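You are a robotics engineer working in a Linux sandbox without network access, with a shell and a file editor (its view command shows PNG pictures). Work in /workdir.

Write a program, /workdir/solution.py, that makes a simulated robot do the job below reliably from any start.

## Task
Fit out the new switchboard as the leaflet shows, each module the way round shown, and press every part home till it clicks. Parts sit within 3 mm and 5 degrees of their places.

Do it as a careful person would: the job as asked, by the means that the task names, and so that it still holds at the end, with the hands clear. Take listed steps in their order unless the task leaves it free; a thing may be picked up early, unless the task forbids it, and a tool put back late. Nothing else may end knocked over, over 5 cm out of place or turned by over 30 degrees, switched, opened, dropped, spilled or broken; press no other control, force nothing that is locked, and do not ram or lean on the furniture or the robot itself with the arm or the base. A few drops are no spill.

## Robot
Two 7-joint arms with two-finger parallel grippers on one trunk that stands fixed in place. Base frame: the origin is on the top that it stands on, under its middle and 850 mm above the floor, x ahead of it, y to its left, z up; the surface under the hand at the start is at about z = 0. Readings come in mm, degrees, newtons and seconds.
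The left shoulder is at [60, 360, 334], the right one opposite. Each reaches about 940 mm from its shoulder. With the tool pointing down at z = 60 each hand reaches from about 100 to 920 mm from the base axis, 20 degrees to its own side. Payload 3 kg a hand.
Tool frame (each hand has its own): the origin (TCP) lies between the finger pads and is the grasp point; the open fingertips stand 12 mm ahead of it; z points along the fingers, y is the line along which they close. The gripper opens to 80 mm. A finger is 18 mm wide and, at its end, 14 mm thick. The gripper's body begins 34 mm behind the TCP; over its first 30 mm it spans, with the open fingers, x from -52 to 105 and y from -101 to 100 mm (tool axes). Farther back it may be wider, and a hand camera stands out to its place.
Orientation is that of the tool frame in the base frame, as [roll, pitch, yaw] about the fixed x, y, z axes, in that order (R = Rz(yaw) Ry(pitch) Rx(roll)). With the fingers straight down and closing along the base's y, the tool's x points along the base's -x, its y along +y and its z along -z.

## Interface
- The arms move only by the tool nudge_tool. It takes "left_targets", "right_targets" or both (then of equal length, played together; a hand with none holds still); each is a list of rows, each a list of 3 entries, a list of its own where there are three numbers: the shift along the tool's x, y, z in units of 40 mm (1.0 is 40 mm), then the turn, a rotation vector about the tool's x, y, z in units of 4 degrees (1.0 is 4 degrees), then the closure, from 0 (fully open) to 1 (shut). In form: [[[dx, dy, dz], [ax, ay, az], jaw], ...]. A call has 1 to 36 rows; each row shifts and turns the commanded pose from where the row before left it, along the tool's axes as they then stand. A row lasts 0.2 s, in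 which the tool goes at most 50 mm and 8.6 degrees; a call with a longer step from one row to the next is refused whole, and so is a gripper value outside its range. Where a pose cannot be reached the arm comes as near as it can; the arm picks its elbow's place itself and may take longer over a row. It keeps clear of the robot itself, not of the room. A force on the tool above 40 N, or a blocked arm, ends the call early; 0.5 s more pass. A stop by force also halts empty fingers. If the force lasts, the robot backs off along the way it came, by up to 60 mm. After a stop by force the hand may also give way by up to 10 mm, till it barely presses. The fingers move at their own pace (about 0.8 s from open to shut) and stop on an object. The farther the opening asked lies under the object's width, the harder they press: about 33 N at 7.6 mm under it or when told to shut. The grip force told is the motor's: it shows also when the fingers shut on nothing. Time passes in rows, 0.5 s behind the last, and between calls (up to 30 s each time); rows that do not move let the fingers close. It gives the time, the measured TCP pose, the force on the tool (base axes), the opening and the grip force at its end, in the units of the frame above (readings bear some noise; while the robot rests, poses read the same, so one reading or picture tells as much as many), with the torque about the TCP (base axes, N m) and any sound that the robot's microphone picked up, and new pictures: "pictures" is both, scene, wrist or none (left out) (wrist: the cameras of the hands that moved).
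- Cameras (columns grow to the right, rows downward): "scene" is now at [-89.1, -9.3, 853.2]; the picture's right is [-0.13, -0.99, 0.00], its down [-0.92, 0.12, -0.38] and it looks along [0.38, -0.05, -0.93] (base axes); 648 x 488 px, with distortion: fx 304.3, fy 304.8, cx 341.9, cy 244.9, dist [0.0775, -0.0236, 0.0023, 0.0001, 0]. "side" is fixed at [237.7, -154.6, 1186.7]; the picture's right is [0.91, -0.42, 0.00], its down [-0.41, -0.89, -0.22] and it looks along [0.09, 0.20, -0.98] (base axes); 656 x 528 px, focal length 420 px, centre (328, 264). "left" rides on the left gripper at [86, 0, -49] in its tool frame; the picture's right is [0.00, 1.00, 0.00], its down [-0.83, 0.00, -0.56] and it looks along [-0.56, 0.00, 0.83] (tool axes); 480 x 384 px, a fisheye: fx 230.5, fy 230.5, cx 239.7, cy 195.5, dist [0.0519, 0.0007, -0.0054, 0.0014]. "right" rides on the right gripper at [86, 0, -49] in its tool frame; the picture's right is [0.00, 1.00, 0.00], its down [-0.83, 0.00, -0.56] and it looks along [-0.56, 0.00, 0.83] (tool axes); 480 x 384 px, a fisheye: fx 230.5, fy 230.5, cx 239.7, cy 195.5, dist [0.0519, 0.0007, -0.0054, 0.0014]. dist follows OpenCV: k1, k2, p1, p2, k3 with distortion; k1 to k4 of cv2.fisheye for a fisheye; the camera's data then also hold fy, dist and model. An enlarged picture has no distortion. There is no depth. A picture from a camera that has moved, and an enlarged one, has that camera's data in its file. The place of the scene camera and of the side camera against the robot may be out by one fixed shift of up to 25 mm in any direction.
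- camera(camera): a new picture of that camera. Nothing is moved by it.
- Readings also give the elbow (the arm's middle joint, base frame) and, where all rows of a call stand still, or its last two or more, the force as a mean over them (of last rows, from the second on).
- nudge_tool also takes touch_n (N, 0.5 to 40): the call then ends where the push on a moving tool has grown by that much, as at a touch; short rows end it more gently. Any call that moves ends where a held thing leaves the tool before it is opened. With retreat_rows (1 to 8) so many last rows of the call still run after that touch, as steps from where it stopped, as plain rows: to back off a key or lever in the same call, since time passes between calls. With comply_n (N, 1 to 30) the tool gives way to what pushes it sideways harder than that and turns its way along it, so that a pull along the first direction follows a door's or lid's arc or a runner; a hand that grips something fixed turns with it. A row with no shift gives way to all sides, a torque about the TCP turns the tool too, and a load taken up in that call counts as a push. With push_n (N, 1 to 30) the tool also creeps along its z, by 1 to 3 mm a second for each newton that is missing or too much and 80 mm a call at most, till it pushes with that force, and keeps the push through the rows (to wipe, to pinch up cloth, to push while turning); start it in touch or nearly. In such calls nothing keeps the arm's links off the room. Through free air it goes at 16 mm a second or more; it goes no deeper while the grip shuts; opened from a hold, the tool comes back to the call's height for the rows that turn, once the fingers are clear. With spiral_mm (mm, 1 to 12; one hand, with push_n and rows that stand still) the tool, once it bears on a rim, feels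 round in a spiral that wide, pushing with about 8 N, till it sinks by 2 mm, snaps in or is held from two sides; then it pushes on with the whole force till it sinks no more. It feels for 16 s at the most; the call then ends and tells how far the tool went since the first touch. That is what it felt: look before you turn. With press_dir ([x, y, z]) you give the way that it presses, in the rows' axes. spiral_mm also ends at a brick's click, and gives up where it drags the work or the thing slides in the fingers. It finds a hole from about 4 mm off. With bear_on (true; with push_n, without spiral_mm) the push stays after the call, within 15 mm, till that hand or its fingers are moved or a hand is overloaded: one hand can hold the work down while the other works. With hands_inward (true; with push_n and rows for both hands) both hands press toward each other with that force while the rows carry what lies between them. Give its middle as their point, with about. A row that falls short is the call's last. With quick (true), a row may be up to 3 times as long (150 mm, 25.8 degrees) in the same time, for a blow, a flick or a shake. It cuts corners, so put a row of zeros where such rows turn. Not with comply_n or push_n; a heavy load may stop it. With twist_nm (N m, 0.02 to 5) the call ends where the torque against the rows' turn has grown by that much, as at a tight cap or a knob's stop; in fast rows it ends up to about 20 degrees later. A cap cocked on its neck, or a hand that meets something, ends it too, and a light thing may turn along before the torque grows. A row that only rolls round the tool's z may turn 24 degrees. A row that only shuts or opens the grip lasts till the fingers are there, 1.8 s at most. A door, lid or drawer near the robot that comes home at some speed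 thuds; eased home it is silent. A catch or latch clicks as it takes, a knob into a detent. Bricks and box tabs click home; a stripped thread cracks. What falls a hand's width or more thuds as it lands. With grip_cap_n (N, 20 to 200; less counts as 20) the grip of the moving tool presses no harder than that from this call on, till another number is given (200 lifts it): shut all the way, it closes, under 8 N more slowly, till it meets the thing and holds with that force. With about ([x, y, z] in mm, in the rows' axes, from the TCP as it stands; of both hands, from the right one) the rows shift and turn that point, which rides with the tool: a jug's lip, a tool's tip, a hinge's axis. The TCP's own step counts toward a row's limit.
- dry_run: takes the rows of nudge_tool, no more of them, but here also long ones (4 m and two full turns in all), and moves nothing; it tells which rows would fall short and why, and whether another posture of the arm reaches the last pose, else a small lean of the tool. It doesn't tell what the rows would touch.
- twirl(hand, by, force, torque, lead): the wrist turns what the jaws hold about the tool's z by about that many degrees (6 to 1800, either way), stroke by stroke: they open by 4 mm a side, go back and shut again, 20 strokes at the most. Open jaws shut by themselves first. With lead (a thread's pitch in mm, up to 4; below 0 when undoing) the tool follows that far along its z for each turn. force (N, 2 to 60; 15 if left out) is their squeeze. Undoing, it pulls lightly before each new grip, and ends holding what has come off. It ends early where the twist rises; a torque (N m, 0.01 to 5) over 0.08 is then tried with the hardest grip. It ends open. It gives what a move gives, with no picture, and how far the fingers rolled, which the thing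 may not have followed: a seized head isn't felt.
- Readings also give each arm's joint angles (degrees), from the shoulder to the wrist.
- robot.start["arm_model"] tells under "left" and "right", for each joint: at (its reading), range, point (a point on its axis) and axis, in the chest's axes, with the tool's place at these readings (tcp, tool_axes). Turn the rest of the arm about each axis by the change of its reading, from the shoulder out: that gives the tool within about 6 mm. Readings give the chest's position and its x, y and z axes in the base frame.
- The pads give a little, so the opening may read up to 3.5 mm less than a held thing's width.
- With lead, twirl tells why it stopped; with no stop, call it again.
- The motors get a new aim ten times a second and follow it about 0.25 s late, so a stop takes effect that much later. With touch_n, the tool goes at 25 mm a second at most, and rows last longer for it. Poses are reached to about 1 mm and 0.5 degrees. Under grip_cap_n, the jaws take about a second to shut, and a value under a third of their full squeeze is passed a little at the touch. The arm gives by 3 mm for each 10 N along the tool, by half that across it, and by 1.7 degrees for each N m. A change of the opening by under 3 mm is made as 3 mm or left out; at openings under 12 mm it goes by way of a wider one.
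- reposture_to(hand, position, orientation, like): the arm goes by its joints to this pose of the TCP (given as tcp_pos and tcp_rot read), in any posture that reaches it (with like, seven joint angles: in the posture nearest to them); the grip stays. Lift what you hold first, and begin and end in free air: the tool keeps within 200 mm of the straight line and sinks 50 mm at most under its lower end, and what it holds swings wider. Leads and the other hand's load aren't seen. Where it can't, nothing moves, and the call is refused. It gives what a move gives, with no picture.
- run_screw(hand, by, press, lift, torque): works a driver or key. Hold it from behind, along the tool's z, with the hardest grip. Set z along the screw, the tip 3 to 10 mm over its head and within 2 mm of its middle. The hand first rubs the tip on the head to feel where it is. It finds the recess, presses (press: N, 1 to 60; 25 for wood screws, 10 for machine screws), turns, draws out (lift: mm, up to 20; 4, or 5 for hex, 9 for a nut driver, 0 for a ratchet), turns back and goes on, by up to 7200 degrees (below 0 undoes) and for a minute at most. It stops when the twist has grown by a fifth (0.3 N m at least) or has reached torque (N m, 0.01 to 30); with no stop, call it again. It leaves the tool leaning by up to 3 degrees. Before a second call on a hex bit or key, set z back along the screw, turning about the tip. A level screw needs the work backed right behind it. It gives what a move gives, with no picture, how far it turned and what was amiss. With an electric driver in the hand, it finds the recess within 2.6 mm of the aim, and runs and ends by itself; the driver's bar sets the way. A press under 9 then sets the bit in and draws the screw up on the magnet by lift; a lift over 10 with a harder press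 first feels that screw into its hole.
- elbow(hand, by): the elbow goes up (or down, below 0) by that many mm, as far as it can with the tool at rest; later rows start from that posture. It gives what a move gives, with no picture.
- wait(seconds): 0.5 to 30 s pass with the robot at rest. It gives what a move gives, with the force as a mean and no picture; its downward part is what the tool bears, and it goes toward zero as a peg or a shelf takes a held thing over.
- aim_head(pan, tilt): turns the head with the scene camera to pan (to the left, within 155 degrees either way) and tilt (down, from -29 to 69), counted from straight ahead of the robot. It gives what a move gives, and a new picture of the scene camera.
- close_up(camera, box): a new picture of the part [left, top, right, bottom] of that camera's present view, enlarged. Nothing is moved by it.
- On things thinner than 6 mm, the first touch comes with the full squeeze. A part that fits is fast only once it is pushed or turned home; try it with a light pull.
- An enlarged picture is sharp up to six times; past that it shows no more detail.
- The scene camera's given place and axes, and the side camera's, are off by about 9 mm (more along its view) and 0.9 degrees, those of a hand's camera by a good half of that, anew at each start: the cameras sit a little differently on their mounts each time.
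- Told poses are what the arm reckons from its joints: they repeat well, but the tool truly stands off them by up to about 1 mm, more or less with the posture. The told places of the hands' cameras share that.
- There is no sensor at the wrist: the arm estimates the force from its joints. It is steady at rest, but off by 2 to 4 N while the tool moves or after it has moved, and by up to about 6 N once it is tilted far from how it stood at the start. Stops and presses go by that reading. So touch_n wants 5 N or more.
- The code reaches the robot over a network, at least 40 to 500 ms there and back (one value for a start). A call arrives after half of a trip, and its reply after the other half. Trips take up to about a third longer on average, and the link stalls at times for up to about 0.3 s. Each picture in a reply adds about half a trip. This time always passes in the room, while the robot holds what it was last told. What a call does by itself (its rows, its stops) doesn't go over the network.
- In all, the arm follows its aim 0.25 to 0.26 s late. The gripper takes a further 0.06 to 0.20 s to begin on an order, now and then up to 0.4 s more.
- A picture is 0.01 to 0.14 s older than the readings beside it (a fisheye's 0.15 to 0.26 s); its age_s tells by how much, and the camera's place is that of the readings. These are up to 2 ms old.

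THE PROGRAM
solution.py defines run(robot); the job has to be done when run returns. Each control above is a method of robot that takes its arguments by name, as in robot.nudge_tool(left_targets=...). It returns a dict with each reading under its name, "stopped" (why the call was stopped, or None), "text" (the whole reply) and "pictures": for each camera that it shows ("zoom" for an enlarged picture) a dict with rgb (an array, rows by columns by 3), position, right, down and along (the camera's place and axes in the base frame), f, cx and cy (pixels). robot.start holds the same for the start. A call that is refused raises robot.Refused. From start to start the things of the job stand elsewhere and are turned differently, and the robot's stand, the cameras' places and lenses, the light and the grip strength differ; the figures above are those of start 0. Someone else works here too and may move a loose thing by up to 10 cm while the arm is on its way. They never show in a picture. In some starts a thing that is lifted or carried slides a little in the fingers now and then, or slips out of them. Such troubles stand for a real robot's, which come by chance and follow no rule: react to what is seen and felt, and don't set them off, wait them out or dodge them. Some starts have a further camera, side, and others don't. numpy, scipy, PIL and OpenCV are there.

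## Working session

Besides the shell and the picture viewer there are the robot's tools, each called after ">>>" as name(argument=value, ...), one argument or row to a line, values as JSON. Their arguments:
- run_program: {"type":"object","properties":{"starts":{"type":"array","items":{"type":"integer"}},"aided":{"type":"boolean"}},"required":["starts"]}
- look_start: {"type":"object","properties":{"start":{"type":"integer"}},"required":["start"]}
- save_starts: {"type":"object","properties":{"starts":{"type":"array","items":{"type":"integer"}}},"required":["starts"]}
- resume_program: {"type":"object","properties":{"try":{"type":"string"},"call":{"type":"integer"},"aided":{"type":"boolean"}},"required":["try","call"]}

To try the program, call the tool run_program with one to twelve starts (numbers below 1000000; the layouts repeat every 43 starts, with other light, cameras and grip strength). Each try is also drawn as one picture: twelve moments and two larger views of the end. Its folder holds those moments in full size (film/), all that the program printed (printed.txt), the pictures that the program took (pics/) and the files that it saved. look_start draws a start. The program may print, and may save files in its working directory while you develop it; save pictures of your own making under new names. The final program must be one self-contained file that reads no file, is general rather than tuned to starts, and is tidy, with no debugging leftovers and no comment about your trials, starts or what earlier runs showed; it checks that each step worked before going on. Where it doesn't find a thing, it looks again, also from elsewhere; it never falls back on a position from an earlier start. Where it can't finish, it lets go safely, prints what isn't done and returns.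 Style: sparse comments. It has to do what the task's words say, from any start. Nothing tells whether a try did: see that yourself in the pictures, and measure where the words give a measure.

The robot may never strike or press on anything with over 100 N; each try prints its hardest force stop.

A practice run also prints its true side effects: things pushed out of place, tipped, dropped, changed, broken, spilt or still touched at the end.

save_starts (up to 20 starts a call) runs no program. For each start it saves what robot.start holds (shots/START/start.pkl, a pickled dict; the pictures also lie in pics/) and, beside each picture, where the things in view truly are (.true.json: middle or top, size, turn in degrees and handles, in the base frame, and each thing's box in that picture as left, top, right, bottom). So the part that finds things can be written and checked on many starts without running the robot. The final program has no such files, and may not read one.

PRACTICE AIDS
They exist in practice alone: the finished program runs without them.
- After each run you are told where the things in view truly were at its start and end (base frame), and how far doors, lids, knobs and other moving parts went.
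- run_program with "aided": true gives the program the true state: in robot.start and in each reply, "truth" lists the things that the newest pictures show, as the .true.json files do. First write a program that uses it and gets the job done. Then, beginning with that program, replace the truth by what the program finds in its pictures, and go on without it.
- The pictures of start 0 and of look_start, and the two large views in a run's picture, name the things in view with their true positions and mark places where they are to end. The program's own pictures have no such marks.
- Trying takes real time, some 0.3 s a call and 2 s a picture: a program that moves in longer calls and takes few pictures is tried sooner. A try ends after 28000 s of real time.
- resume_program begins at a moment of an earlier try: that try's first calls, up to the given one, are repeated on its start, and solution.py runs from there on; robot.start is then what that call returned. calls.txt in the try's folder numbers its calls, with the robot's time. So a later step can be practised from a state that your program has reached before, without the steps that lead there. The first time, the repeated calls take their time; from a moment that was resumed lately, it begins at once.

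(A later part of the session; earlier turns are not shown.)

```bash
cd /workdir && ls && wc -l src/*.py && cat t73.py
```

```text
__pycache__
ba.py
ba2.py
ba3.py
build.sh
cal0.py
chk.py
dbg.py
dev.py
e1.py
e10.py
e11.py
e12.py
e2.py
e3.py
e4.py
e5.py
e6.py
e7.py
e8.py
e9.py
ed1.py
ed10.py
ed11.py
ed12.py
ed13.py
ed14.py
ed15.py
ed16.py
ed17.py
ed18.py
ed19.py
ed2.py
ed20.py
ed21.py
ed22.py
ed23.py
ed24.py
ed3.py
ed4.py
ed5.py
ed6.py
ed7.py
ed8.py
ed9.py
final.py
final_045.py
geo0.py
k1.npy
kin.py
knobs.pk
knobs2.pk
lg.py
lib0.py
m2.py
m3.py
mont.py
mounts.pk
o1.txt
o2.txt
p10.py
p11.py
p12.py
p30.py
p31.py
p40.py
pics
runs
shots
sm.py
solution.py
src
src_bak027
src_bak033
src_bak042
src_bak043
src_bak046
st1.py
start0
sub.py
t10.py
t11.py
t12.py
t13.py
t14.py
t15.py
t16.py
t17.py
t18.py
t19.py
t2.py
t20.py
t21.py
t22.py
t23.py
t24.py
t25.py
t26.py
t3.py
t30.py
t31.py
t32.py
t33.py
t34.py
t35.py
t4.py
t40.py
t41.py
t42.py
t43.py
t44.py
t45.py
t46.py
t47.py
t48.py
t49.py
t5.py
t50.py
t51.py
t6.py
t60.py
t61.pk
t61.py
t62.py
t63.py
t64.py
t65.py
t66.py
t67.py
t68.py
t69.py
t7.py
t70.py
t71.py
t72.py
t73.py
t74.py
t8.py
t9.py
t_plan.py
truth.py
v
vis0.py
   75 src/a_head.py
  223 src/b_shapes.py
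  277 src/c_vision.py
  362 src/d_motion.py
  613 src/e_job.py
  321 src/e_job_old.py
 1871 total
from dev import *
exec(open('src/d_motion.py').read())
log=lambda *a:None
exec(open('src/e_job.py').read())
start=pickle.load(open('shots/0/start.pkl','rb'));E=SHAPES[COVER].edges.reshape(-1,3)
rng=np.random.default_rng(int(sys.argv[1]));way=HANDLING[COVER];seat=flat(0,0,36)
class Fake(Arm):
    def __init__(s,q): s.kinematics=Kinematics(start,'right');s.q=q;s.held=None;s.side='right';s.ref=0;s.path=[q];s.esc=0
    def reading(s,n): return s.q
    @property
    def tool(s): t,R=s.kinematics.chain(s.q)[2:];return pose(t[0]+rng.normal(0,.5,3),R[0])
    def adopt(s,j):
        if j[1]*s.q[1]<0 and abs(j[0]-s.q[0])>45: s.kinematics.refused.append(j);s.ref+=1;return False
        s.q=j;s.path.append(j);return True
    def nudge(s,goal,pace):
        P=s.kinematics.postures(goal);s.esc+=1
        if len(P): s.q=P[norm(s.kinematics.features(P)-s.kinematics.features(s.q[None])).argmin()];s.path.append(s.q)
for n in range(int(sys.argv[2])):
    cov=flat(rng.uniform(255,320),rng.uniform(-510,-300),16,rng.uniform(-112,-70));cs=flat(rng.uniform(215,290),cov[1,3]+rng.uniform(300,400),0,rng.uniform(-180,180))
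    a=Fake(np.array(start['right_joint angles']));K=a.kinematics;opts=[]
    for yaw,slide,_,rank in way.grips:
        hold=pointing_down((slide,0,way.height),yaw);tool=cov@hold
        opts.append((K.ease(tool)+K.ease(shifted(tool,(0,0,28)))+K.ease(cs@seat@hold)+10*max(0,overreach(apply(tool,HAND_RIM)))+500*rank+.3*abs(wrap(yaw_of(tool))),hold))
    c,hold=min(opts,key=lambda o:o[0]);tool=shifted(cov@hold,(0,0,46));goal=cs@seat@flat(0,0,24)@hold;t=time.time()
    out=[n,cov[:2,3].round(),round(yaw_of(cov)),cs[:2,3].round(),round(yaw_of(cs)),'hold',hold[0,3],round(yaw_of(hold))]
    try:
        a.travel(lookout(340,-385));a.travel(tool);a.path=[a.q];a.held=Load(COVER,cov,hold,np.eye(4),17);a.travel(goal)
    except Trouble as e: print(*out,'NO WAY',bool(a.held),a.ref,flush=True);continue
    Q=np.vstack([np.linspace(u,w,12) for u,w in zip(a.path,a.path[1:])]);el,wr,tip,R=K.chain(Q);X=np.vstack([apply(pose(t_,r)@np.linalg.inv(hold),E) for t_,r in zip(tip,R)])
    if K.room(X)<14 or a.ref>3 or a.esc or overreach(X)>-25 or abs(wrap(yaw_of(hold)-180*(hold[0,3]>0)))>5: print(*out,len(a.path),'ref',a.ref,a.esc,'room %.0f over %.0f zmin %.0f mast %.0f'%(K.room(X),overreach(X),X[:,2].min(),norm(X[:,:2]).min()),'t %.1f'%(time.time()-t),flush=True)
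print('done')
```

```bash
cd /workdir && cat src/a_head.py src/d_motion.py
```

```text
"""Fit out the modular switchboard: modules, cover plate, fan knob, safety caps.

Lengths are in mm, angles in degrees, poses are 4 x 4 matrices in the base frame.
"""
from dataclasses import dataclass

import cv2
import numpy as np
from scipy.optimize import least_squares
from scipy.spatial.distance import cdist
from scipy.spatial.transform import Rotation


# ---------------------------------------------------------------- poses

def turn(axes, angles):
    return Rotation.from_euler(axes, angles, degrees=True).as_matrix()


def pose(position=(0, 0, 0), rotation=np.eye(3)):
    matrix = np.eye(4)
    matrix[:3, :3], matrix[:3, 3] = rotation, position
    return matrix


def flat(x, y, z, yaw=0.0):
    return pose((x, y, z), turn('z', yaw))


def pointing_down(position, yaw, lean=0.0):
    """A tool pose with the camera's side toward yaw; lean raises that side."""
    return pose(position, turn('ZXY', [yaw, 180, lean]))


def shifted(matrix, by):
    return pose(matrix[:3, 3] + by, matrix[:3, :3])


def twisted(matrix, twist):
    """The pose shifted and turned along its own axes."""
    return matrix @ pose(twist[:3], Rotation.from_rotvec(twist[3:], degrees=True).as_matrix())


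def twist_between(first, second):
    step = np.linalg.inv(first) @ second
    return np.r_[step[:3, 3], Rotation.from_matrix(step[:3, :3]).as_rotvec(degrees=True)]


def apply(matrix, points):
    return np.asarray(points, float) @ matrix[:3, :3].T + matrix[:3, 3]


def yaw_of(matrix):
    return np.degrees(np.arctan2(matrix[1, 0], matrix[0, 0]))


def lean_of(tool):
    return np.degrees(np.arcsin(tool[2, 0]))


def tilt_of(matrix):
    return np.degrees(np.arccos(np.clip(matrix[2, 2], -1, 1)))


def wrap(angle, period=360):
    return (angle + period / 2) % period - period / 2


def norm(vectors):
    return np.linalg.norm(vectors, axis=-1)


def apart(first, second):
    return norm(first[:2, 3] - second[:2, 3])


# ---------------------------------------------------------------- arms

LIMITS = np.array([[-164, 164], [-99, 99], [-164, 164], [6, 174], [-164, 164], [-33, 179], [-209, 119]])
UPPER_ARM, FOREARM, WRIST = np.array([82.5, 0, 316]), np.array([-82.5, 0, 384]), np.array([-88, 0, 207])
HAND_RIM = np.array([[x, y, -40] for x, y in ((130, 0), (-52, 0), (0, 101), (0, -101),
                                              (20, 98), (20, -98), (-20, 98), (-20, -98))])
BASE_RADIUS, BACK_OF_COUNTER = 101, 430
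FINGER_REACH = 12
FINGERTIPS = np.array([(9, 0, FINGER_REACH), (-9, 0, FINGER_REACH)])
CARRY_HEIGHT = 110


class Trouble(Exception):
    """A step did not work."""


@dataclass
class Load:
    """What a hand holds: where it stood, the tool's planned pose in its frame, and how it has slid from that."""
    kind: str
    origin: np.ndarray
    hold: np.ndarray
    slide: np.ndarray
    width: float
    reversed: bool = False

    @property
    def place(self):
        return self.slide @ np.linalg.inv(self.hold)


def free_lean(z, height):
    """How far the tool may lean at z on a way that crosses at that height."""
    return np.interp(z, [72, height], [0, 32])


def overreach(points):
    """How far these points go into the things that stand and lean at the back of the counter."""
    return (points[:, 0] - 0.7 * points[:, 2]).max() - BACK_OF_COUNTER


class Kinematics:
    def __init__(self, start, side):
        self.sign = 1 if side == 'right' else -1
        self.shoulder = np.add(start['chest position'], start['arm_model'][side]['point'][0])
        self.refused, self.load_rim = [], None

    def chain(self, joints):
        """Elbow, wrist and tool positions and tool rotations for rows of joint angles."""
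        q = np.atleast_2d(joints) * [self.sign, 1, self.sign, 1, self.sign, 1, self.sign]
        upper = turn('ZYZ', q[:, :3])
        fore = upper @ turn('y', q[:, 3:4])
        hand = fore @ turn('ZY', q[:, 4:6])
        elbow = self.shoulder + upper @ UPPER_ARM
        wrist = elbow + fore @ FOREARM
        return elbow, wrist, wrist + hand @ WRIST, hand @ turn('z', q[:, 6:])

    def postures(self, tool):
        """All postures that reach a pose, over a grid of angles of the last joint."""
        q7 = np.arange(LIMITS[6, 0] + 1, LIMITS[6, 1], 2.0)
        wrist = tool[:3, :3] @ turn('z', -self.sign * q7[:, None])
        span = np.einsum('nji,nj->ni', wrist, tool[:3, 3] - wrist @ WRIST - self.shoulder)
        upper, fore = norm(UPPER_ARM), norm(FOREARM)
        with np.errstate(invalid='ignore'):
            q4 = (np.arccos((norm(span) ** 2 - upper ** 2 - fore ** 2) / (2 * upper * fore))
                  + np.arcsin(UPPER_ARM[0] / upper) - np.arcsin(FOREARM[0] / fore))
            across = UPPER_ARM[0] * np.cos(q4) - UPPER_ARM[2] * np.sin(q4) + FOREARM[0]
            along = UPPER_ARM[0] * np.sin(q4) + UPPER_ARM[2] * np.cos(q4) + FOREARM[2]
            swivel = np.arcsin(-self.sign * span[:, 1] / across)
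        found = [np.zeros((0, 7))]
        real = np.isfinite(swivel)
        if real.any():
            q7, wrist, span, q4, across, along, swivel = (
                values[real] for values in (q7, wrist, span, q4, across, along, swivel))
            for q5 in (swivel, np.copysign(np.pi, swivel) - swivel):
                q6 = np.arctan2(across * np.cos(q5), along) - np.arctan2(span[:, 0], span[:, 2])
                lower = np.c_[np.degrees(q4), np.degrees(q5), wrap(np.degrees(q6) - 90) + 90]
                arm = wrist @ turn('YZY', lower * [1, self.sign, 1]).transpose(0, 2, 1)
                angles = np.degrees([self.sign * np.arctan2(arm[:, 1, 2], arm[:, 0, 2]),
                                     np.arccos(np.clip(arm[:, 2, 2], -1, 1)),
                                     self.sign * np.arctan2(arm[:, 2, 1], -arm[:, 2, 0])]).T
                found += [np.c_[angles, lower, q7], np.c_[wrap(angles * [1, -1, 1] + [180, 0, 180]), lower, q7]]
        found = np.vstack(found)
        found = found[((found > LIMITS[:, 0] + 1) & (found < LIMITS[:, 1] - 1)).all(1) & (np.abs(found[:, 1]) < 82)]
        return found[self.wrist_gap(found) > 2] if len(found) else found

    @staticmethod
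    def features(joints):
        """Coordinates in which distance means motion, also with the upper arm upright."""
        q1, q2, q3 = joints[:, :3].T
        return np.c_[q1 + q3, 2 * q2 * np.cos(np.radians(q1)), 2 * q2 * np.sin(np.radians(q1)),
                     0.6 * q1, 0.6 * q3, joints[:, 3:]]

    @staticmethod
    def wrist_gap(joints):
        """The gap between the wrist's housings and the arm's own shoulder, all taken as balls."""
        upper = turn('ZYZ', joints[:, :3])
        fore = upper @ turn('YZ', joints[:, 3:5])
        centre = upper @ (UPPER_ARM + turn('y', joints[:, 3:4]) @ FOREARM)[..., None]
        hand, column = fore @ turn('y', joints[:, 5:6]), turn('z', joints[:, :1])
        wrist = centre + np.concatenate([fore @ np.array([[0, 84, 0], [0, 81, -63], [0, 0, 4]]).T,
                                         hand @ np.array([[-88, 0, -6], [-88, 0, 60]]).T], 2)
        shoulder = column @ np.array([[0, -86, 0], [0, 88, 0], [0, 0, 0], [0, 0, -80], [0, 0, -160]]).T
        gaps = np.linalg.norm(shoulder[..., None] - wrist[:, :, None], axis=1) - [123, 103, 122, 111, 113]
        return gaps.min((1, 2))

    def body_gap(self, joints):
        """The gap between the arm and the mast or the other arm's shoulder."""
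        elbow, wrist, tip, rotation = self.chain(joints)
        flange, other = tip - WRIST[2] * rotation[:, :, 2], self.shoulder * [1, -1, 1]
        mast = norm(np.linspace(elbow, wrist, 6)[..., :2]).min(0)
        return np.minimum(np.minimum(norm(flange - other), norm(wrist - other)) - 205, mast - 105)

    def strain(self, joints):
        """Grows near joint limits, near the robot itself, with the elbow swung aside and near refused postures."""
        margin = np.minimum(joints - LIMITS[:, 0], LIMITS[:, 1] - joints)
        strain = 400 * (np.exp(-margin / [8, 8, 8, 5, 5, 5, 8])).sum(1)
        strain += 2000 * np.exp(-np.maximum(self.wrist_gap(joints), -30) / 5)
        strain += 1000 * np.exp(-np.maximum(self.body_gap(joints), -30) / 8)
        # Folded with the wrist turned this way, the arm drifts toward its own shoulder.
        strain += 600 * (joints[:, 4] < -90) * np.clip((joints[:, 3] - 150) / 10, 0, 1)
        strain += 0.1 * (joints[:, 1] * np.sin(np.radians(joints[:, 2]))) ** 2 + 0.01 * joints[:, 2] ** 2
        for refused in self.refused:
            strain += 30000 * np.exp(-(norm(self.features(joints) - self.features(refused[None])) / 12) ** 2)
        return strain

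    def room(self, points):
        """How far these points stay off the two arms' bases."""
        return min(norm(points[:, :2] - self.shoulder[:2] * [1, side]).min() for side in (1, -1)) - BASE_RADIUS

    def clearances(self, tool):
        """The hand has to stay off the bases; a wide load also off the back of the counter, and over the work."""
        gaps = [self.room(apply(tool, HAND_RIM))]
        if self.load_rim is not None:
            rim = apply(tool, self.load_rim)
            gaps += [self.room(rim) - 22, -overreach(rim) - 40, rim[:, 2].min() - 60]
        return np.array(gaps)

    def ease(self, tool):
        """The least strain with which a pose is reached."""
        postures = self.postures(tool)
        return self.strain(postures).min() if len(postures) and self.room(apply(tool, HAND_RIM)) >= 0 else np.inf

    def outward(self, place):
        way = (place - self.shoulder) * [1, 1, 0]
        return way / norm(way)

    def is_cramped(self, tool):
        """Close to the arm's base with the camera outward, where a lean frees the wrist."""
        return norm((tool[:3, 3] - self.shoulder)[:2]) < 205 and tool[:3, 0] @ self.outward(tool[:3, 3]) > 0.5

    def leaning(self, tool, angle):
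        about = Rotation.from_rotvec(angle * np.cross(self.outward(tool[:3, 3]), [0, 0, 1]), degrees=True)
        return pose(tool[:3, 3], about.as_matrix() @ tool[:3, :3])

    def follow(self, joints, tools, height):
        """The smoothest row of postures along a row of tool poses, and its cost.

        High up the tool may lean outward, which lets the wrist turn over.
        """
        layers, sources, cost = [np.array([joints])], [], np.zeros(1)
        allowed = np.minimum(self.clearances(tools[0]), self.clearances(tools[-1])).clip(max=0) - 2
        for tool in tools:
            last = tool is tools[-1]
            most = 0 if last else int(free_lean(tool[2, 3], height))
            leans = {lean: self.leaning(tool, lean) for lean in range(0, most + 1, 8)}
            options = {lean: self.postures(leant) for lean, leant in leans.items()
                       if (self.clearances(leant) >= allowed).all()}
            if not sum(map(len, options.values())):
                return np.inf, None
            layer = np.vstack(list(options.values()))
            steps = cdist(self.features(layers[-1]), self.features(layer), 'sqeuclidean') + cost[:, None]
            sources.append(steps.argmin(0))
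            cost = steps.min(0) + self.strain(layer) * (20 if last else 0.5)
            cost += np.concatenate([np.full(len(postures), 3 * lean) for lean, postures in options.items()])
            layers.append(layer)
        index, postures = cost.argmin(), []
        for layer, source in zip(layers[::-1], sources[::-1]):
            postures.insert(0, layer[index])
            index = source[index]
        return cost.min(), postures

    def strays(self, first, last, line, height, tilt):
        """How badly a plain joint move leaves a line of points or the upright, or grazes the arm; 1 is fair."""
        between = np.linspace(first, last, 9)[1:-1]
        places, rotations = self.chain(between)[2:]
        off = norm(places[:, None] - line).min(1) / np.interp(places[:, 2], [80, 110], [3, 9])
        lean = np.degrees(np.arccos(np.clip(-rotations[:, 2, 2], -1, 1))) - tilt - free_lean(places[:, 2], height)
        return max(off.max(), lean.max() / 4, 1 - self.wrist_gap(between).min() / 2)

    def thinned(self, joints, postures, *route):
        """The fewest of these postures that still keep the tool on the line."""
        chosen = [joints]
        while postures:
            near = [i for i, posture in enumerate(postures) if np.abs(posture - chosen[-1]).max() < 60]
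            index = next((i for i in near[::-1] if self.strays(chosen[-1], postures[i], *route) < 1), 0)
            if self.strays(chosen[-1], postures[index], *route) > 2.5:
                return None
            chosen.append(postures[index])
            postures = postures[index + 1:]
        return chosen[1:]

    def climb(self, place, height):
        """Corners of the way up from a place; near its base the arm can only rise slantwise."""
        steep = max(min(height, 74 + 0.55 * (norm((place - self.shoulder)[:2]) - 162)), place[2])
        out = self.outward(place) * max(height - steep, 0) / 0.55
        return [np.r_[place[:2], steep], np.r_[(place + out)[:2], max(height, steep)]]

    def leg(self, joints, tool, goal, height):
        """Postures that take the tool up, across and down to the goal, or None."""
        corners = np.array([tool[:3, 3], *self.climb(tool[:3, 3], height),
                            *self.climb(goal[:3, 3], height)[::-1], goal[:3, 3]])
        lengths = norm(np.diff(corners, axis=0))
        marks = np.r_[0, np.cumsum(lengths + 1e-3)]
        line = np.array([np.interp(np.linspace(0, marks[-1], 400), marks, axis) for axis in corners.T]).T
        crossing = np.array([0, 0, 1, 0, 0])
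        swing, leans, plans = wrap(yaw_of(goal) - yaw_of(tool)), np.array([lean_of(tool), lean_of(goal)]), []
        for by in (swing, swing - np.copysign(360, swing)):
            counts = np.ceil(np.maximum(lengths / 15 - 0.01, crossing * max(abs(by) / 10, 10))).astype(int)
            stretches = zip(corners, corners[1:], counts, crossing, crossing.cumsum())
            stations = [(start + (end - start) * t, done + share * (t - 1))
                        for start, end, count, share, done in stretches
                        for t in np.linspace(0, 1, count + 1)[1:]]
            tools = [pointing_down(place, yaw_of(tool) + by * t, leans @ (1 - t, t)) for place, t in stations]
            cost, postures = self.follow(joints, tools, height)
            postures = postures and self.thinned(joints, postures, line, height, np.abs(leans).max())
            if postures:
                plans.append((cost + 20 * abs(by), postures))
        return min(plans, key=lambda plan: plan[0])[1] if plans else None

    def ways(self, joints, tool, goal, height):
        """The direct way, then ways over open ground, where the wrist can unwind."""
        yield self.leg(joints, tool, goal, height)
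        for x, y in (305, 40), (370, 200):
            for yaw in sorted(range(0, 360, 60), key=lambda yaw: abs(wrap(yaw - yaw_of(tool)))):
                halt = pointing_down([x, -y * self.sign, height + 15], yaw)
                first = self.clearances(halt).min() >= 0 and self.leg(joints, tool, halt, height)
                second = first and self.leg(first[-1], halt, goal, height)
                yield second and first + second

    def plan(self, joints, tool, goal, height):
        """The first way that ends in an easy posture, else the one that ends easiest."""
        found, easy = [], self.ease(goal) + 100
        for postures in filter(None, self.ways(joints, tool, goal, height)):
            found.append((self.strain(postures[-1][None])[0], postures))
            if found[-1][0] < easy:
                break
        return min(found, key=lambda way: way[0])[1] if found else None


class Arm:
    def __init__(self, robot, side):
        self.robot, self.side, self.reply = robot, side, robot.start
        self.kinematics = Kinematics(robot.start, side)
        self.aim, self.opening = self.tool, 80
        self.lens = lens = robot.start['pictures'][side]
        axes = Rotation.from_matrix(np.c_[lens['right'], lens['down'], lens['along']]).as_matrix()
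        self.lens_place = np.linalg.inv(self.tool) @ pose(lens['position'], axes)
        self.mount, self.calibrated = np.zeros(6), False
        self.held, self.lost, self.clicked = None, None, False

    def reading(self, name):
        return np.array(self.reply[f'{self.side}_{name}'], float)

    @property
    def tool(self):
        return pose(self.reading('tcp_pos'), turn('xyz', self.reading('tcp_rot')))

    def listen(self, reply):
        self.clicked |= any('heard' in line and ('snap' in line or 'click' in line)
                            for line in reply['text'].split('\n'))
        return reply

    def take_in(self, reply, goal):
        """Keeps the readings of a move; gives why it was stopped, if it was."""
        self.reply = self.listen(reply)
        stopped = reply['stopped'] or ('out of reach' if 'out of reach' in reply['text'] else None)
        self.aim = self.tool if stopped else goal
        note_reply(self, stopped)
        if stopped and 'blocked' in stopped:
            self.kinematics.refused.append(self.reading('joint angles'))
        if self.held and self.reading('width') < self.held.width - 3:
            self.held, self.lost = None, self.held
            raise Trouble('the part slipped out of the fingers')
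        return stopped

    def glide(self, stations, **options):
        """Moves through a row of poses; gives why it was stopped, if it was."""
        twists = map(twist_between, [self.aim, *stations], stations)
        rows = [[(twist[:3] / 40).tolist(), (twist[3:] / 4).tolist(), 1 - self.opening / 80] for twist in twists]
        return self.take_in(self.robot.nudge_tool(**{f'{self.side}_targets': rows}, **options), stations[-1])

    def nudge(self, goal=None, opening=None, pace=15, **options):
        """A straight move, pace mm a row."""
        self.opening = self.opening if opening is None else float(opening)
        twist = twist_between(self.aim, self.aim if goal is None else goal)
        count = int(min(36, max(1, np.ceil(norm(twist[:3]) / pace), np.ceil(norm(twist[3:]) / 5))))
        return self.glide([twisted(self.aim, twist * (i + 1) / count) for i in range(count)], **options)

    def rub(self, radius):
        """Moves level in a widening spiral, and back to its middle."""
        spiral = [shifted(self.aim, turn('z', 30 * i)[:, 0] * radius * i / 35) for i in range(1, 36)]
        return self.glide([*spiral, self.aim])

    def adopt(self, joints):
        """Goes by the joints to a posture; tells whether the arm got there."""
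        (place,), (rotation,) = self.kinematics.chain(joints)[2:]
        angles = Rotation.from_matrix(rotation).as_euler('xyz', degrees=True)
        try:
            reply = self.robot.reposture_to(hand=self.side, position=place.tolist(), orientation=angles.tolist(),
                                            like=joints.tolist())
            stopped = self.take_in(reply, pose(place, rotation))
        except self.robot.Refused:
            log('REFUSED', np.round(joints), np.round(place))
            stopped = 'blocked'
        if stopped and 'blocked' not in stopped:
            raise Trouble(stopped)
        if stopped:
            self.kinematics.refused.append(joints)
        return not stopped

    def travel(self, goal):
        """Moves up, across and down through free air, minding the arm's posture."""
        kinematics, escapes = self.kinematics, 0
        wide = self.held is not None and self.held.kind == COVER
        kinematics.load_rim = apply(self.held.place, SHAPES[COVER].edges[:, 0]) if wide else None
        for attempt in range(15):
            postures = kinematics.plan(self.reading('joint angles'), self.tool, goal, CARRY_HEIGHT + 40 * wide)
            if postures and all(self.adopt(joints) for joints in postures):
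                return
            cramped = norm((self.tool[:3, 3] - kinematics.shoulder)[:2]) < 235
            if cramped and escapes < 4 and (not postures or attempt % 3 == 2):
                log('ESCAPE')
                away = 18 * kinematics.outward(self.tool[:3, 3]) + (0, 0, 12)
                self.nudge(shifted(kinematics.leaning(self.tool, 3), away), pace=6)
                kinematics.refused.clear()
                escapes += 1
            elif not postures:
                break
        raise Trouble(f'the {self.side} arm finds no way to {np.round(goal[:3, 3])}')

    def blocks(self):
        half = float(self.reading('width')) / 2
        return np.array([*(block(20, 15.5, -10, 13, y=side * (half + 7.4)) for side in (1, -1)),
                         *(block(24, 33, -40, -8, y=side * (half + 16)) for side in (1, -1)),
                         block(87, 202, -100, -33, x=-8.5)])

    def look(self, points):
        """An enlarged picture of the hand's camera round these points."""
        lens = self.lens
        local = apply(np.linalg.inv(self.tool @ twisted(self.lens_place, self.mount)), points)
        slant = np.arctan2(norm(local[:, :2]), local[:, 2])
        radius = lens['f'] * slant * (1 + lens['dist'][0] * slant ** 2)
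        pixels = local[:, :2] * (radius / (norm(local[:, :2]) + 1e-9))[:, None] + [lens['cx'], lens['cy']]
        size = np.array(lens['rgb'].shape[1::-1])
        pixels = np.clip(pixels, 0, size)
        half = np.clip(np.ptp(pixels, axis=0).max() / 2, 45, 170)
        middle = np.clip((pixels.min(0) + pixels.max(0)) / 2, half, size - half)
        box = [int(value) for value in (*(middle - half), *(middle + half))]
        picture = self.listen(self.robot.close_up(camera=self.side, box=box))['pictures']['zoom']
        return View(picture, self.tool @ self.lens_place, self.mount, [(self.tool, self.blocks())])
```

```bash
cd /workdir && sed -n 1,330p src/e_job.py
```

```text
# ---------------------------------------------------------------- the job

# The leaflet's steps; places are in the case's frame, whose y points to the yellow arrow.
SUNK = 12.5
STEPS = [(kind, flat(*place)) for kind, place in (
    ('black rocker', (-56.25, 32, SUNK)), ('black rocker', (-33.75, 32, SUNK)),
    ('blue bell push', (-11.25, 32, SUNK)), ('blank module', (11.25, 32, SUNK)),
    ('fan regulator', (45, 32, SUNK)),
    ('white outlet', (-45, -32, SUNK)), ('black rocker', (-11.25, -32, SUNK)),
    ('red lamp rocker', (11.25, -32, SUNK)), ('grey outlet', (45, -32, SUNK)),
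    (COVER, (0, 0, 36)),
    ('knob', (45, 32, 45.5)),
    ('green cap', (-45, -32, 36.5)), ('orange cap', (45, -32, 36.5)))]


@dataclass
class Handling:
    """How a kind of part is taken, put in and pressed, in its own frame."""
    grips: list         # each the tool's yaw, its place along x, the width between the fingers, and its rank
    height: float       # of the TCP in the grip
    entry: float = 0    # how far over its seat it begins to go in
    let_go: float = 0   # how far over its seat it may be let go
    floor: float = 0    # the level that the fingertips must not pass while they hold it
    spot: np.ndarray = None     # where the fingertips press
    spread: float = 0   # their opening for that


def handling_of_fallen(kind):
    """With the camera's side toward the part's top, a lean of the hand raises that top; other grips only move it."""
    (tilt, height, width), shape = FALLEN[kind][2:], SHAPES[kind]
    x, _, z = apply(shape.attitude, (0, 0, height))
    length = np.ptp(shape.edges[..., 0]) + 1
    grips = [(0, x, width, 0), (180, x, width, 2 * (tilt < 180)), (90, 0, length, 4), (270, 0, length, 4)]
    return Handling(grips, max(20, z, shape.top - 12))


ACROSS = [(90, 0, 21.7, 0), (270, 0, 21.7, 0), (0, 0, 44, 1), (180, 0, 44, 1)]
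ROCKER = Handling(ACROSS, 36.5, 23.5, 20.5, 50.5, flat(4, -7, 35.7))
WIDE = Handling([(yaw, 0, 44, 0) for yaw in QUARTERS], 36.5, 23.5, 20.5, 50.5, flat(0, 0, FACE), spread=14)
CAP = Handling([(90, 0, 13.8, 0), (270, 0, 13.8, 0)], 27, 9, 6, 0, flat(0, 0, 26.2))
HANDLING = {
    'black rocker': ROCKER, 'blue bell push': ROCKER, 'red lamp rocker': ROCKER,
    'blank module': Handling(ACROSS, 36.5, 23.5, 20.5, 50.5, flat(4, 0, FACE)),
    'fan regulator': WIDE, 'white outlet': WIDE, 'grey outlet': WIDE, 'green cap': CAP, 'orange cap': CAP,
    'knob': Handling([(yaw, 0, 25, yaw % 180 == 0) for yaw in QUARTERS], 18, 9.5, 6.5, 0, flat(0, 0, 16)),
    # The cover's middle bar ends lower than the modules, so one edge of the tilted fingers presses it.
    COVER: Handling([(180, 45, 18, 0), (0, -45, 18, 1), (0, 45, 18, 6), (180, -45, 18, 6)], 12.5, 9.5, 11, 46,
                    pose((0, -2, 8), turn('x', 15)) @ flat(0, 14, 0)),
    **{kind: handling_of_fallen(kind) for kind in FALLEN},
}
PARKING = {'left': pointing_down((380, 500, 380), 180), 'right': pointing_down((280, -620, 400), 135)}
WINDOWS = {'case': [(265, -50, 130), (265, -230, 130), (265, 130, 130)],
           COVER: [(300, -385, 130), (300, -540, 130), (300, -230, 130), (265, -50, 130)],
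           'tray': [(305, y, 100) for y in (150, 300, 450)]}
STEEPEST_LEAN, LEANING_HEIGHT = 72, 38


def square(x, y, half, z):
    return np.array([(x + a * half, y + b * half, z) for a in (-1, 1) for b in (-1, 1)])


def corners(kind, place):
    points = SHAPES[kind].edges.reshape(-1, 3)
    return apply(place, np.stack(np.meshgrid(*np.c_[points.min(0), points.max(0)]), -1).reshape(-1, 3))


def upright(tool):
    return pointing_down(tool[:3, 3], yaw_of(tool))


def unrolled(tool):
    return pointing_down(tool[:3, 3], yaw_of(tool), lean_of(tool))


def at_height(tool, z):
    return shifted(tool, (0, 0, z - tool[2, 3]))


def lookout(x, y, yaw=0):
    return pointing_down((max(x, 345), y, 220), yaw)


def is_near(tool, other, gap):
    return norm((tool - other)[:3, 3] * [1, 1, 0.15]) < gap and abs(wrap(yaw_of(tool) - yaw_of(other))) < 15


def grip_width(kind, hold):
    return next(width for yaw, _, width, _ in HANDLING[kind].grips if abs(wrap(yaw - yaw_of(hold))) < 45)


def fallen_kinds(kind):
    return [name for name in FALLEN if FALLEN[name][0] == kind]


class Job:
    def __init__(self, robot):
        self.robot = robot
        self.arms = {side: Arm(robot, side) for side in ('left', 'right')}
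        self.arm = None
        self.seen, self.fitted, self.barred = [], [], []
        self.case, self.board = None, assembly([])
        self.case_lost, self.case_rough = True, True
        self.tray_yaw, self.tray_end = None, None
        self.released, self.misses = None, 0
        self.dropped, self.searches = {}, []

    def use(self, side):
        """Only one arm at a time is out over the work."""
        if self.arm is not self.arms[side]:
            other = self.arms['right' if side == 'left' else 'left']
            other.travel(PARKING[other.side])
            self.arm, self.case_rough = self.arms[side], True
        if not self.arm.calibrated:
            self.calibrate()

    # ---- finding things

    def is_board(self, view, part):
        if not is_over(self.case, part.place):
            return False
        return part.support < GOOD if part.kind == COVER else shows_through(view, self.board, self.case, part)

    def note(self, view, kinds, window, least=FAIR):
        """Adds the parts in a window of the counter to those known."""
        levels = [TRAY_FLOOR, COUNTER]
        if self.dropped.keys() & kinds and apart(self.case, flat(*window)) < 135 + window[2]:
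            levels.append(CASE_TOP)
        found = [sighting for sighting in recognise(view, kinds, window, self.case, levels)
                 if sighting.support > least and not self.is_board(view, sighting)]
        self.seen = found + [old for old in self.seen if all(apart(old.place, new.place) > 20 for new in found)]
        return found

    def lose_sight(self, kind, y):
        self.seen, self.dropped[kind] = [part for part in self.seen if part.kind != kind], y
        self.released = None
        self.plan_searches(kind)

    def plan_searches(self, kind):
        if kind == COVER:
            windows = sorted(WINDOWS[kind], key=lambda window: abs(window[1] - self.dropped.get(kind, -400)))
        else:
            places = self.dropped.get(kind, 300) + np.array([0, -200, 200, -400, 400])
            windows = [(305, y, 100) for y in places if -350 < y < 850]
        self.searches = [(window, yaw) for yaw in (0, 40, -40) for window in windows]

    def overlook(self, window, yaw=0):
        x, y, half = window
        self.arm.travel(lookout(x + 40, y, yaw))
        return self.arm.look(square(x, y, half + (25 if half < 120 else 60), 30))

    def search(self, kind, window, yaw):
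        """Looks for a part that is missing; for a small one, enlarged patch by patch."""
        view = self.overlook(window, yaw)
        if kind == COVER:
            self.note(view, [kind], window)
            return
        for x in 135, 225, 315, 400:
            for y in window[1] - 50, window[1] + 50:
                self.note(self.arm.look(square(x, y, 75, 20)), SMALL_PARTS + fallen_kinds(kind), (x, y, 55), CLEAR)

    def find_case(self):
        board = assembly(STEPS[:len(self.fitted) + bool(self.released)])
        windows = WINDOWS['case'] if self.case is None else [(*self.case[:2, 3], 130), *WINDOWS['case']]
        for yaw in (0, 40, -40):
            for window in windows:
                view = self.overlook(window, yaw)
                fits = [fit_freely(view, board, place @ flat(0, 0, 0, angle), 6)
                        for place in likely_places(view, board, COUNTER, window, 2) for angle in (0, 180)]
                fits = [(borne.mean() - 0.06 * (colour_misfits(view, board, place).mean() - 1), place)
                        for place, borne in fits]
                log('find case', [(p[:3, 3], round(yaw_of(p)), round(s, 2)) for s, p in fits])
                support, place = max(fits, key=lambda fitted: fitted[0], default=(0, None))
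                if support > FAIR:
                    along = view.camera[:3, 2]
                    self.case = flat(*place[:3, 3] - along * place[2, 3] / along[2], yaw_of(place))
                    self.case_lost, self.case_rough = False, True
                    return
        raise Trouble('the case is nowhere to be seen')

    def calibrate(self):
        """Finds how the hand's camera sits on its mount, from views of the case from three sides."""
        arm, board = self.arm, self.board
        for attempt in range(4):
            if self.case_lost or attempt:
                self.find_case()
            views = []
            for yaw, back, z in ((90, 10, 150), (0, 30, 125), (-90, 20, 110)):
                yaw += yaw_of(self.case) + 25 * attempt
                arm.travel(pointing_down(apply(flat(*self.case[:2, 3], z, yaw), (-back, 0, 0)), yaw))
                view = arm.look(corners('case', self.case))
                place, borne = fit_freely(view, board, self.case, 20)
                views.append((view.told, np.linalg.inv(view.camera) @ place, borne.mean()))

            def misfit(values):
                case = flat(*values[6:8], 0, values[8])
                return np.concatenate([*(twist_between(case, twisted(told, values[:6]) @ seen) * [1, 1, 1, 2, 2, 2]
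                                         for told, seen, _ in views), values[:6] * [0.1, 0.1, 0.1, 1, 1, 1]])

            result = least_squares(misfit, np.r_[arm.mount, self.case[:2, 3], yaw_of(self.case)])
            log('calib', result.x, [round(v[2], 2) for v in views], np.abs(result.fun[:-6]).max())
            if np.abs(result.fun[:-6]).max() < 1.5 and min(support for _, _, support in views) > FAIR:
                arm.mount, arm.calibrated = result.x[:6], True
                self.case = flat(*result.x[6:8], 0, result.x[8])
                return
        raise Trouble(f'the {arm.side} camera cannot be calibrated')

    def read_tray(self):
        """The parts lie on the tray all one way round, which the rockers show."""
        for yaw in (0, 40, -40):
            for window in WINDOWS['tray']:
                self.note(self.overlook(window, yaw), SMALL_PARTS, window, CLEAR)
            log([(s.kind, s.place[:2, 3].round().tolist(), round(yaw_of(s.place)), round(s.support, 2)) for s in self.seen])
            yaws = np.array([yaw_of(part.place) for part in self.seen if SHAPES[part.kind].lookalikes != (0,)])
            agreeing = (np.abs(wrap(yaws[:, None] - yaws)) < 6).sum(1)
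            if agreeing.max(initial=0) >= 3:
                self.tray_yaw, self.tray_end = yaws[agreeing.argmax()], max(part.place[1, 3] for part in self.seen) + 45
                return
        raise Trouble('the tray of parts is nowhere to be seen')

    def way_round(self, part):
        """A part that looks the same both ways round is taken to lie as the others do."""
        if SHAPES[part.kind].lookalikes == (0,):
            period = 1 if part.kind == 'knob' else 180
            off = yaw_of(part.place) - (yaw_of(self.case) if is_over(self.case, part.place) else self.tray_yaw)
            return part.place @ flat(0, 0, 0, wrap(off, period) - off)
        return part.place

    # ---- taking a part

    def finger_room(self, kind, place, hold):
        """The free space beside the fingers when they lie against the part."""
        room, back = 30, np.linalg.inv(place @ hold)
        for other in self.seen:
            if apart(other.place, place) > 20 and other.kind != COVER:
                x, y, z = apply(back @ other.place, SHAPES[other.kind].edges.reshape(-1, 3)).T
                beside = (z < FINGER_REACH + 2) & (np.abs(x) < 11)
                room = min([room, *(np.abs(y[beside]) - grip_width(kind, hold) / 2 - 14)])
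        return room

    def choose_hold(self, part, seat):
        """The cost of the easiest grip on a part, and the tool's pose for it in the part's frame."""
        way, place, ease, options = HANDLING[part.kind], self.way_round(part), self.arm.kinematics.ease, []
        for yaw, slide, _, rank in way.grips:
            hold = pointing_down((slide, 0, way.height), yaw)
            tool = place @ hold
            if part.kind != COVER:
                tool = pointing_down(tool[:3, 3], yaw_of(tool), -9 * self.arm.kinematics.is_cramped(tool))
                hold = np.linalg.inv(place) @ tool
            too_far = max(0, overreach(apply(tool, HAND_RIM)))
            too_deep = max(0, way.floor + FINGER_REACH - tool[2, 3]) * is_over(self.case, place)
            failures = sum(is_near(tool, bad, 12) for bad in self.barred)
            cost = (ease(tool) + ease(shifted(tool, (0, 0, 28)))
                    + (0 if part.kind in FALLEN else ease(self.case @ seat @ hold))
                    + (10 * too_far if too_far < 50 or part.kind == COVER else np.inf)
                    + 100 * max(0, 4 - self.finger_room(part.kind, place, hold)) ** 2 + 300 * too_deep
                    + 0.3 * abs(wrap(yaw_of(tool) - yaw_of(self.arm.aim))) + 500 * rank + 5000 * failures)
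            options.append((cost, hold))
        return min(options, key=lambda option: option[0])

    def hover(self, part, hold):
        tool = self.way_round(part) @ hold
        return unrolled(shifted(tool, (0, 0, 32 if part.kind in SMALL_PARTS else 46)))

    def vantage(self, part, hold):
        """Where the hand has its last look at a part; how a fallen one lies shows best from high above."""
        return lookout(*part.place[:2, 3] - (60, 0)) if part.kind in FALLEN else self.hover(part, hold)

    def is_solid(self, part):
        """A real part shows the same from a second place, which a chance match, as on the leaflet, does not."""
        x, y, z = part.place[:3, 3]
        self.arm.travel(lookout(x - 30, y + 100))
        view = self.arm.look(square(x, y, 50, z + 21))
        place, borne = fit(view, SHAPES[part.kind], part.place, [3, 3, 0, 0, 0, 0], [3, 3, 2, 3, 3, 2])
        second = weigh(view, part.kind, place, borne)
        log('  second look', round(second.support, 2), round(second.evidence))
        show(view, [(SHAPES[part.kind], second.place)])
        return second.support > CLEAR

    def reach(self, goal):
        """Travels to a pose, which stays barred if that fails."""
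        self.barred.append(goal)
        self.arm.travel(goal)
        self.barred.pop()

    def approach(self, kind, seat):
        """Brings the hand over a part of this kind, as a fresh close look shows it; gives the part and the hold."""
        wanted = [kind, *fallen_kinds(kind)]
        for _ in range(20):
            options = [(*self.choose_hold(part, seat), part) for part in self.seen if part.kind in wanted]
            options = [option for option in options if option[0] < np.inf]
            if not options:
                if not self.searches:
                    break
                self.search(kind, *self.searches.pop(0))
                continue
            strays = [option for option in options if option[2].kind in FALLEN or is_over(self.case, option[2].place)]
            _, hold, part = (max(strays, key=lambda option: option[2].evidence) if strays
                             else min(options, key=lambda option: option[0]))
            self.seen = [other for other in self.seen if apart(other.place, part.place) > 30]
            self.reach(self.vantage(part, hold))
            x, y, z = part.place[:3, 3]
            view = self.arm.look(corners(kind, part.place) if kind == COVER else square(x, y, 50, z + 21))
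            upset = part.kind in FALLEN or kind in self.dropped
            for part in self.note(view, wanted if kind == COVER else SMALL_PARTS + wanted[1:] * upset, (x, y, 42)):
                show(view, [(SHAPES[part.kind], part.place)])
                if part.kind in wanted:
                    cost, hold = self.choose_hold(part, seat)
                    log('close', part.kind, part.place[:3, 3], round(yaw_of(part.place), 1), 'sup %.2f ev %.0f cost %.0f' % (part.support, part.evidence, cost), 'hold', round(yaw_of(hold)))
                    ready = cost < np.inf and is_near(self.vantage(part, hold), self.arm.aim, 8)
                    if part.support < GOOD or ready and part.kind in FALLEN and not self.is_solid(part):
                        self.seen.remove(part)
                    elif ready:
                        return part, hold
        raise Trouble(f'no {kind} is to be seen within reach')

    def lower(self, goal, gap):
        """Goes down to the goal, making up for the arm's lag from gap mm above it; ends at a touch.

        Gives how far above the goal the tool stands.
        """
        arm = self.arm
        above = shifted(goal, (0, 0, gap))
        if not arm.nudge(above, pace=5, touch_n=9):
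            lag = (arm.tool[:3, 3] - above[:3, 3]) * [1, 1, 0]
            arm.nudge(shifted(goal, -lag), pace=2, touch_n=9)
        log('  lower end', arm.tool[:3, 3] - goal[:3, 3], arm.reading('wrist_force'), arm.reading('width'), (arm.reply['stopped'] or '')[20:90])
        return arm.tool[2, 3] - goal[2, 3]

    def take(self, kind, place, hold):
```

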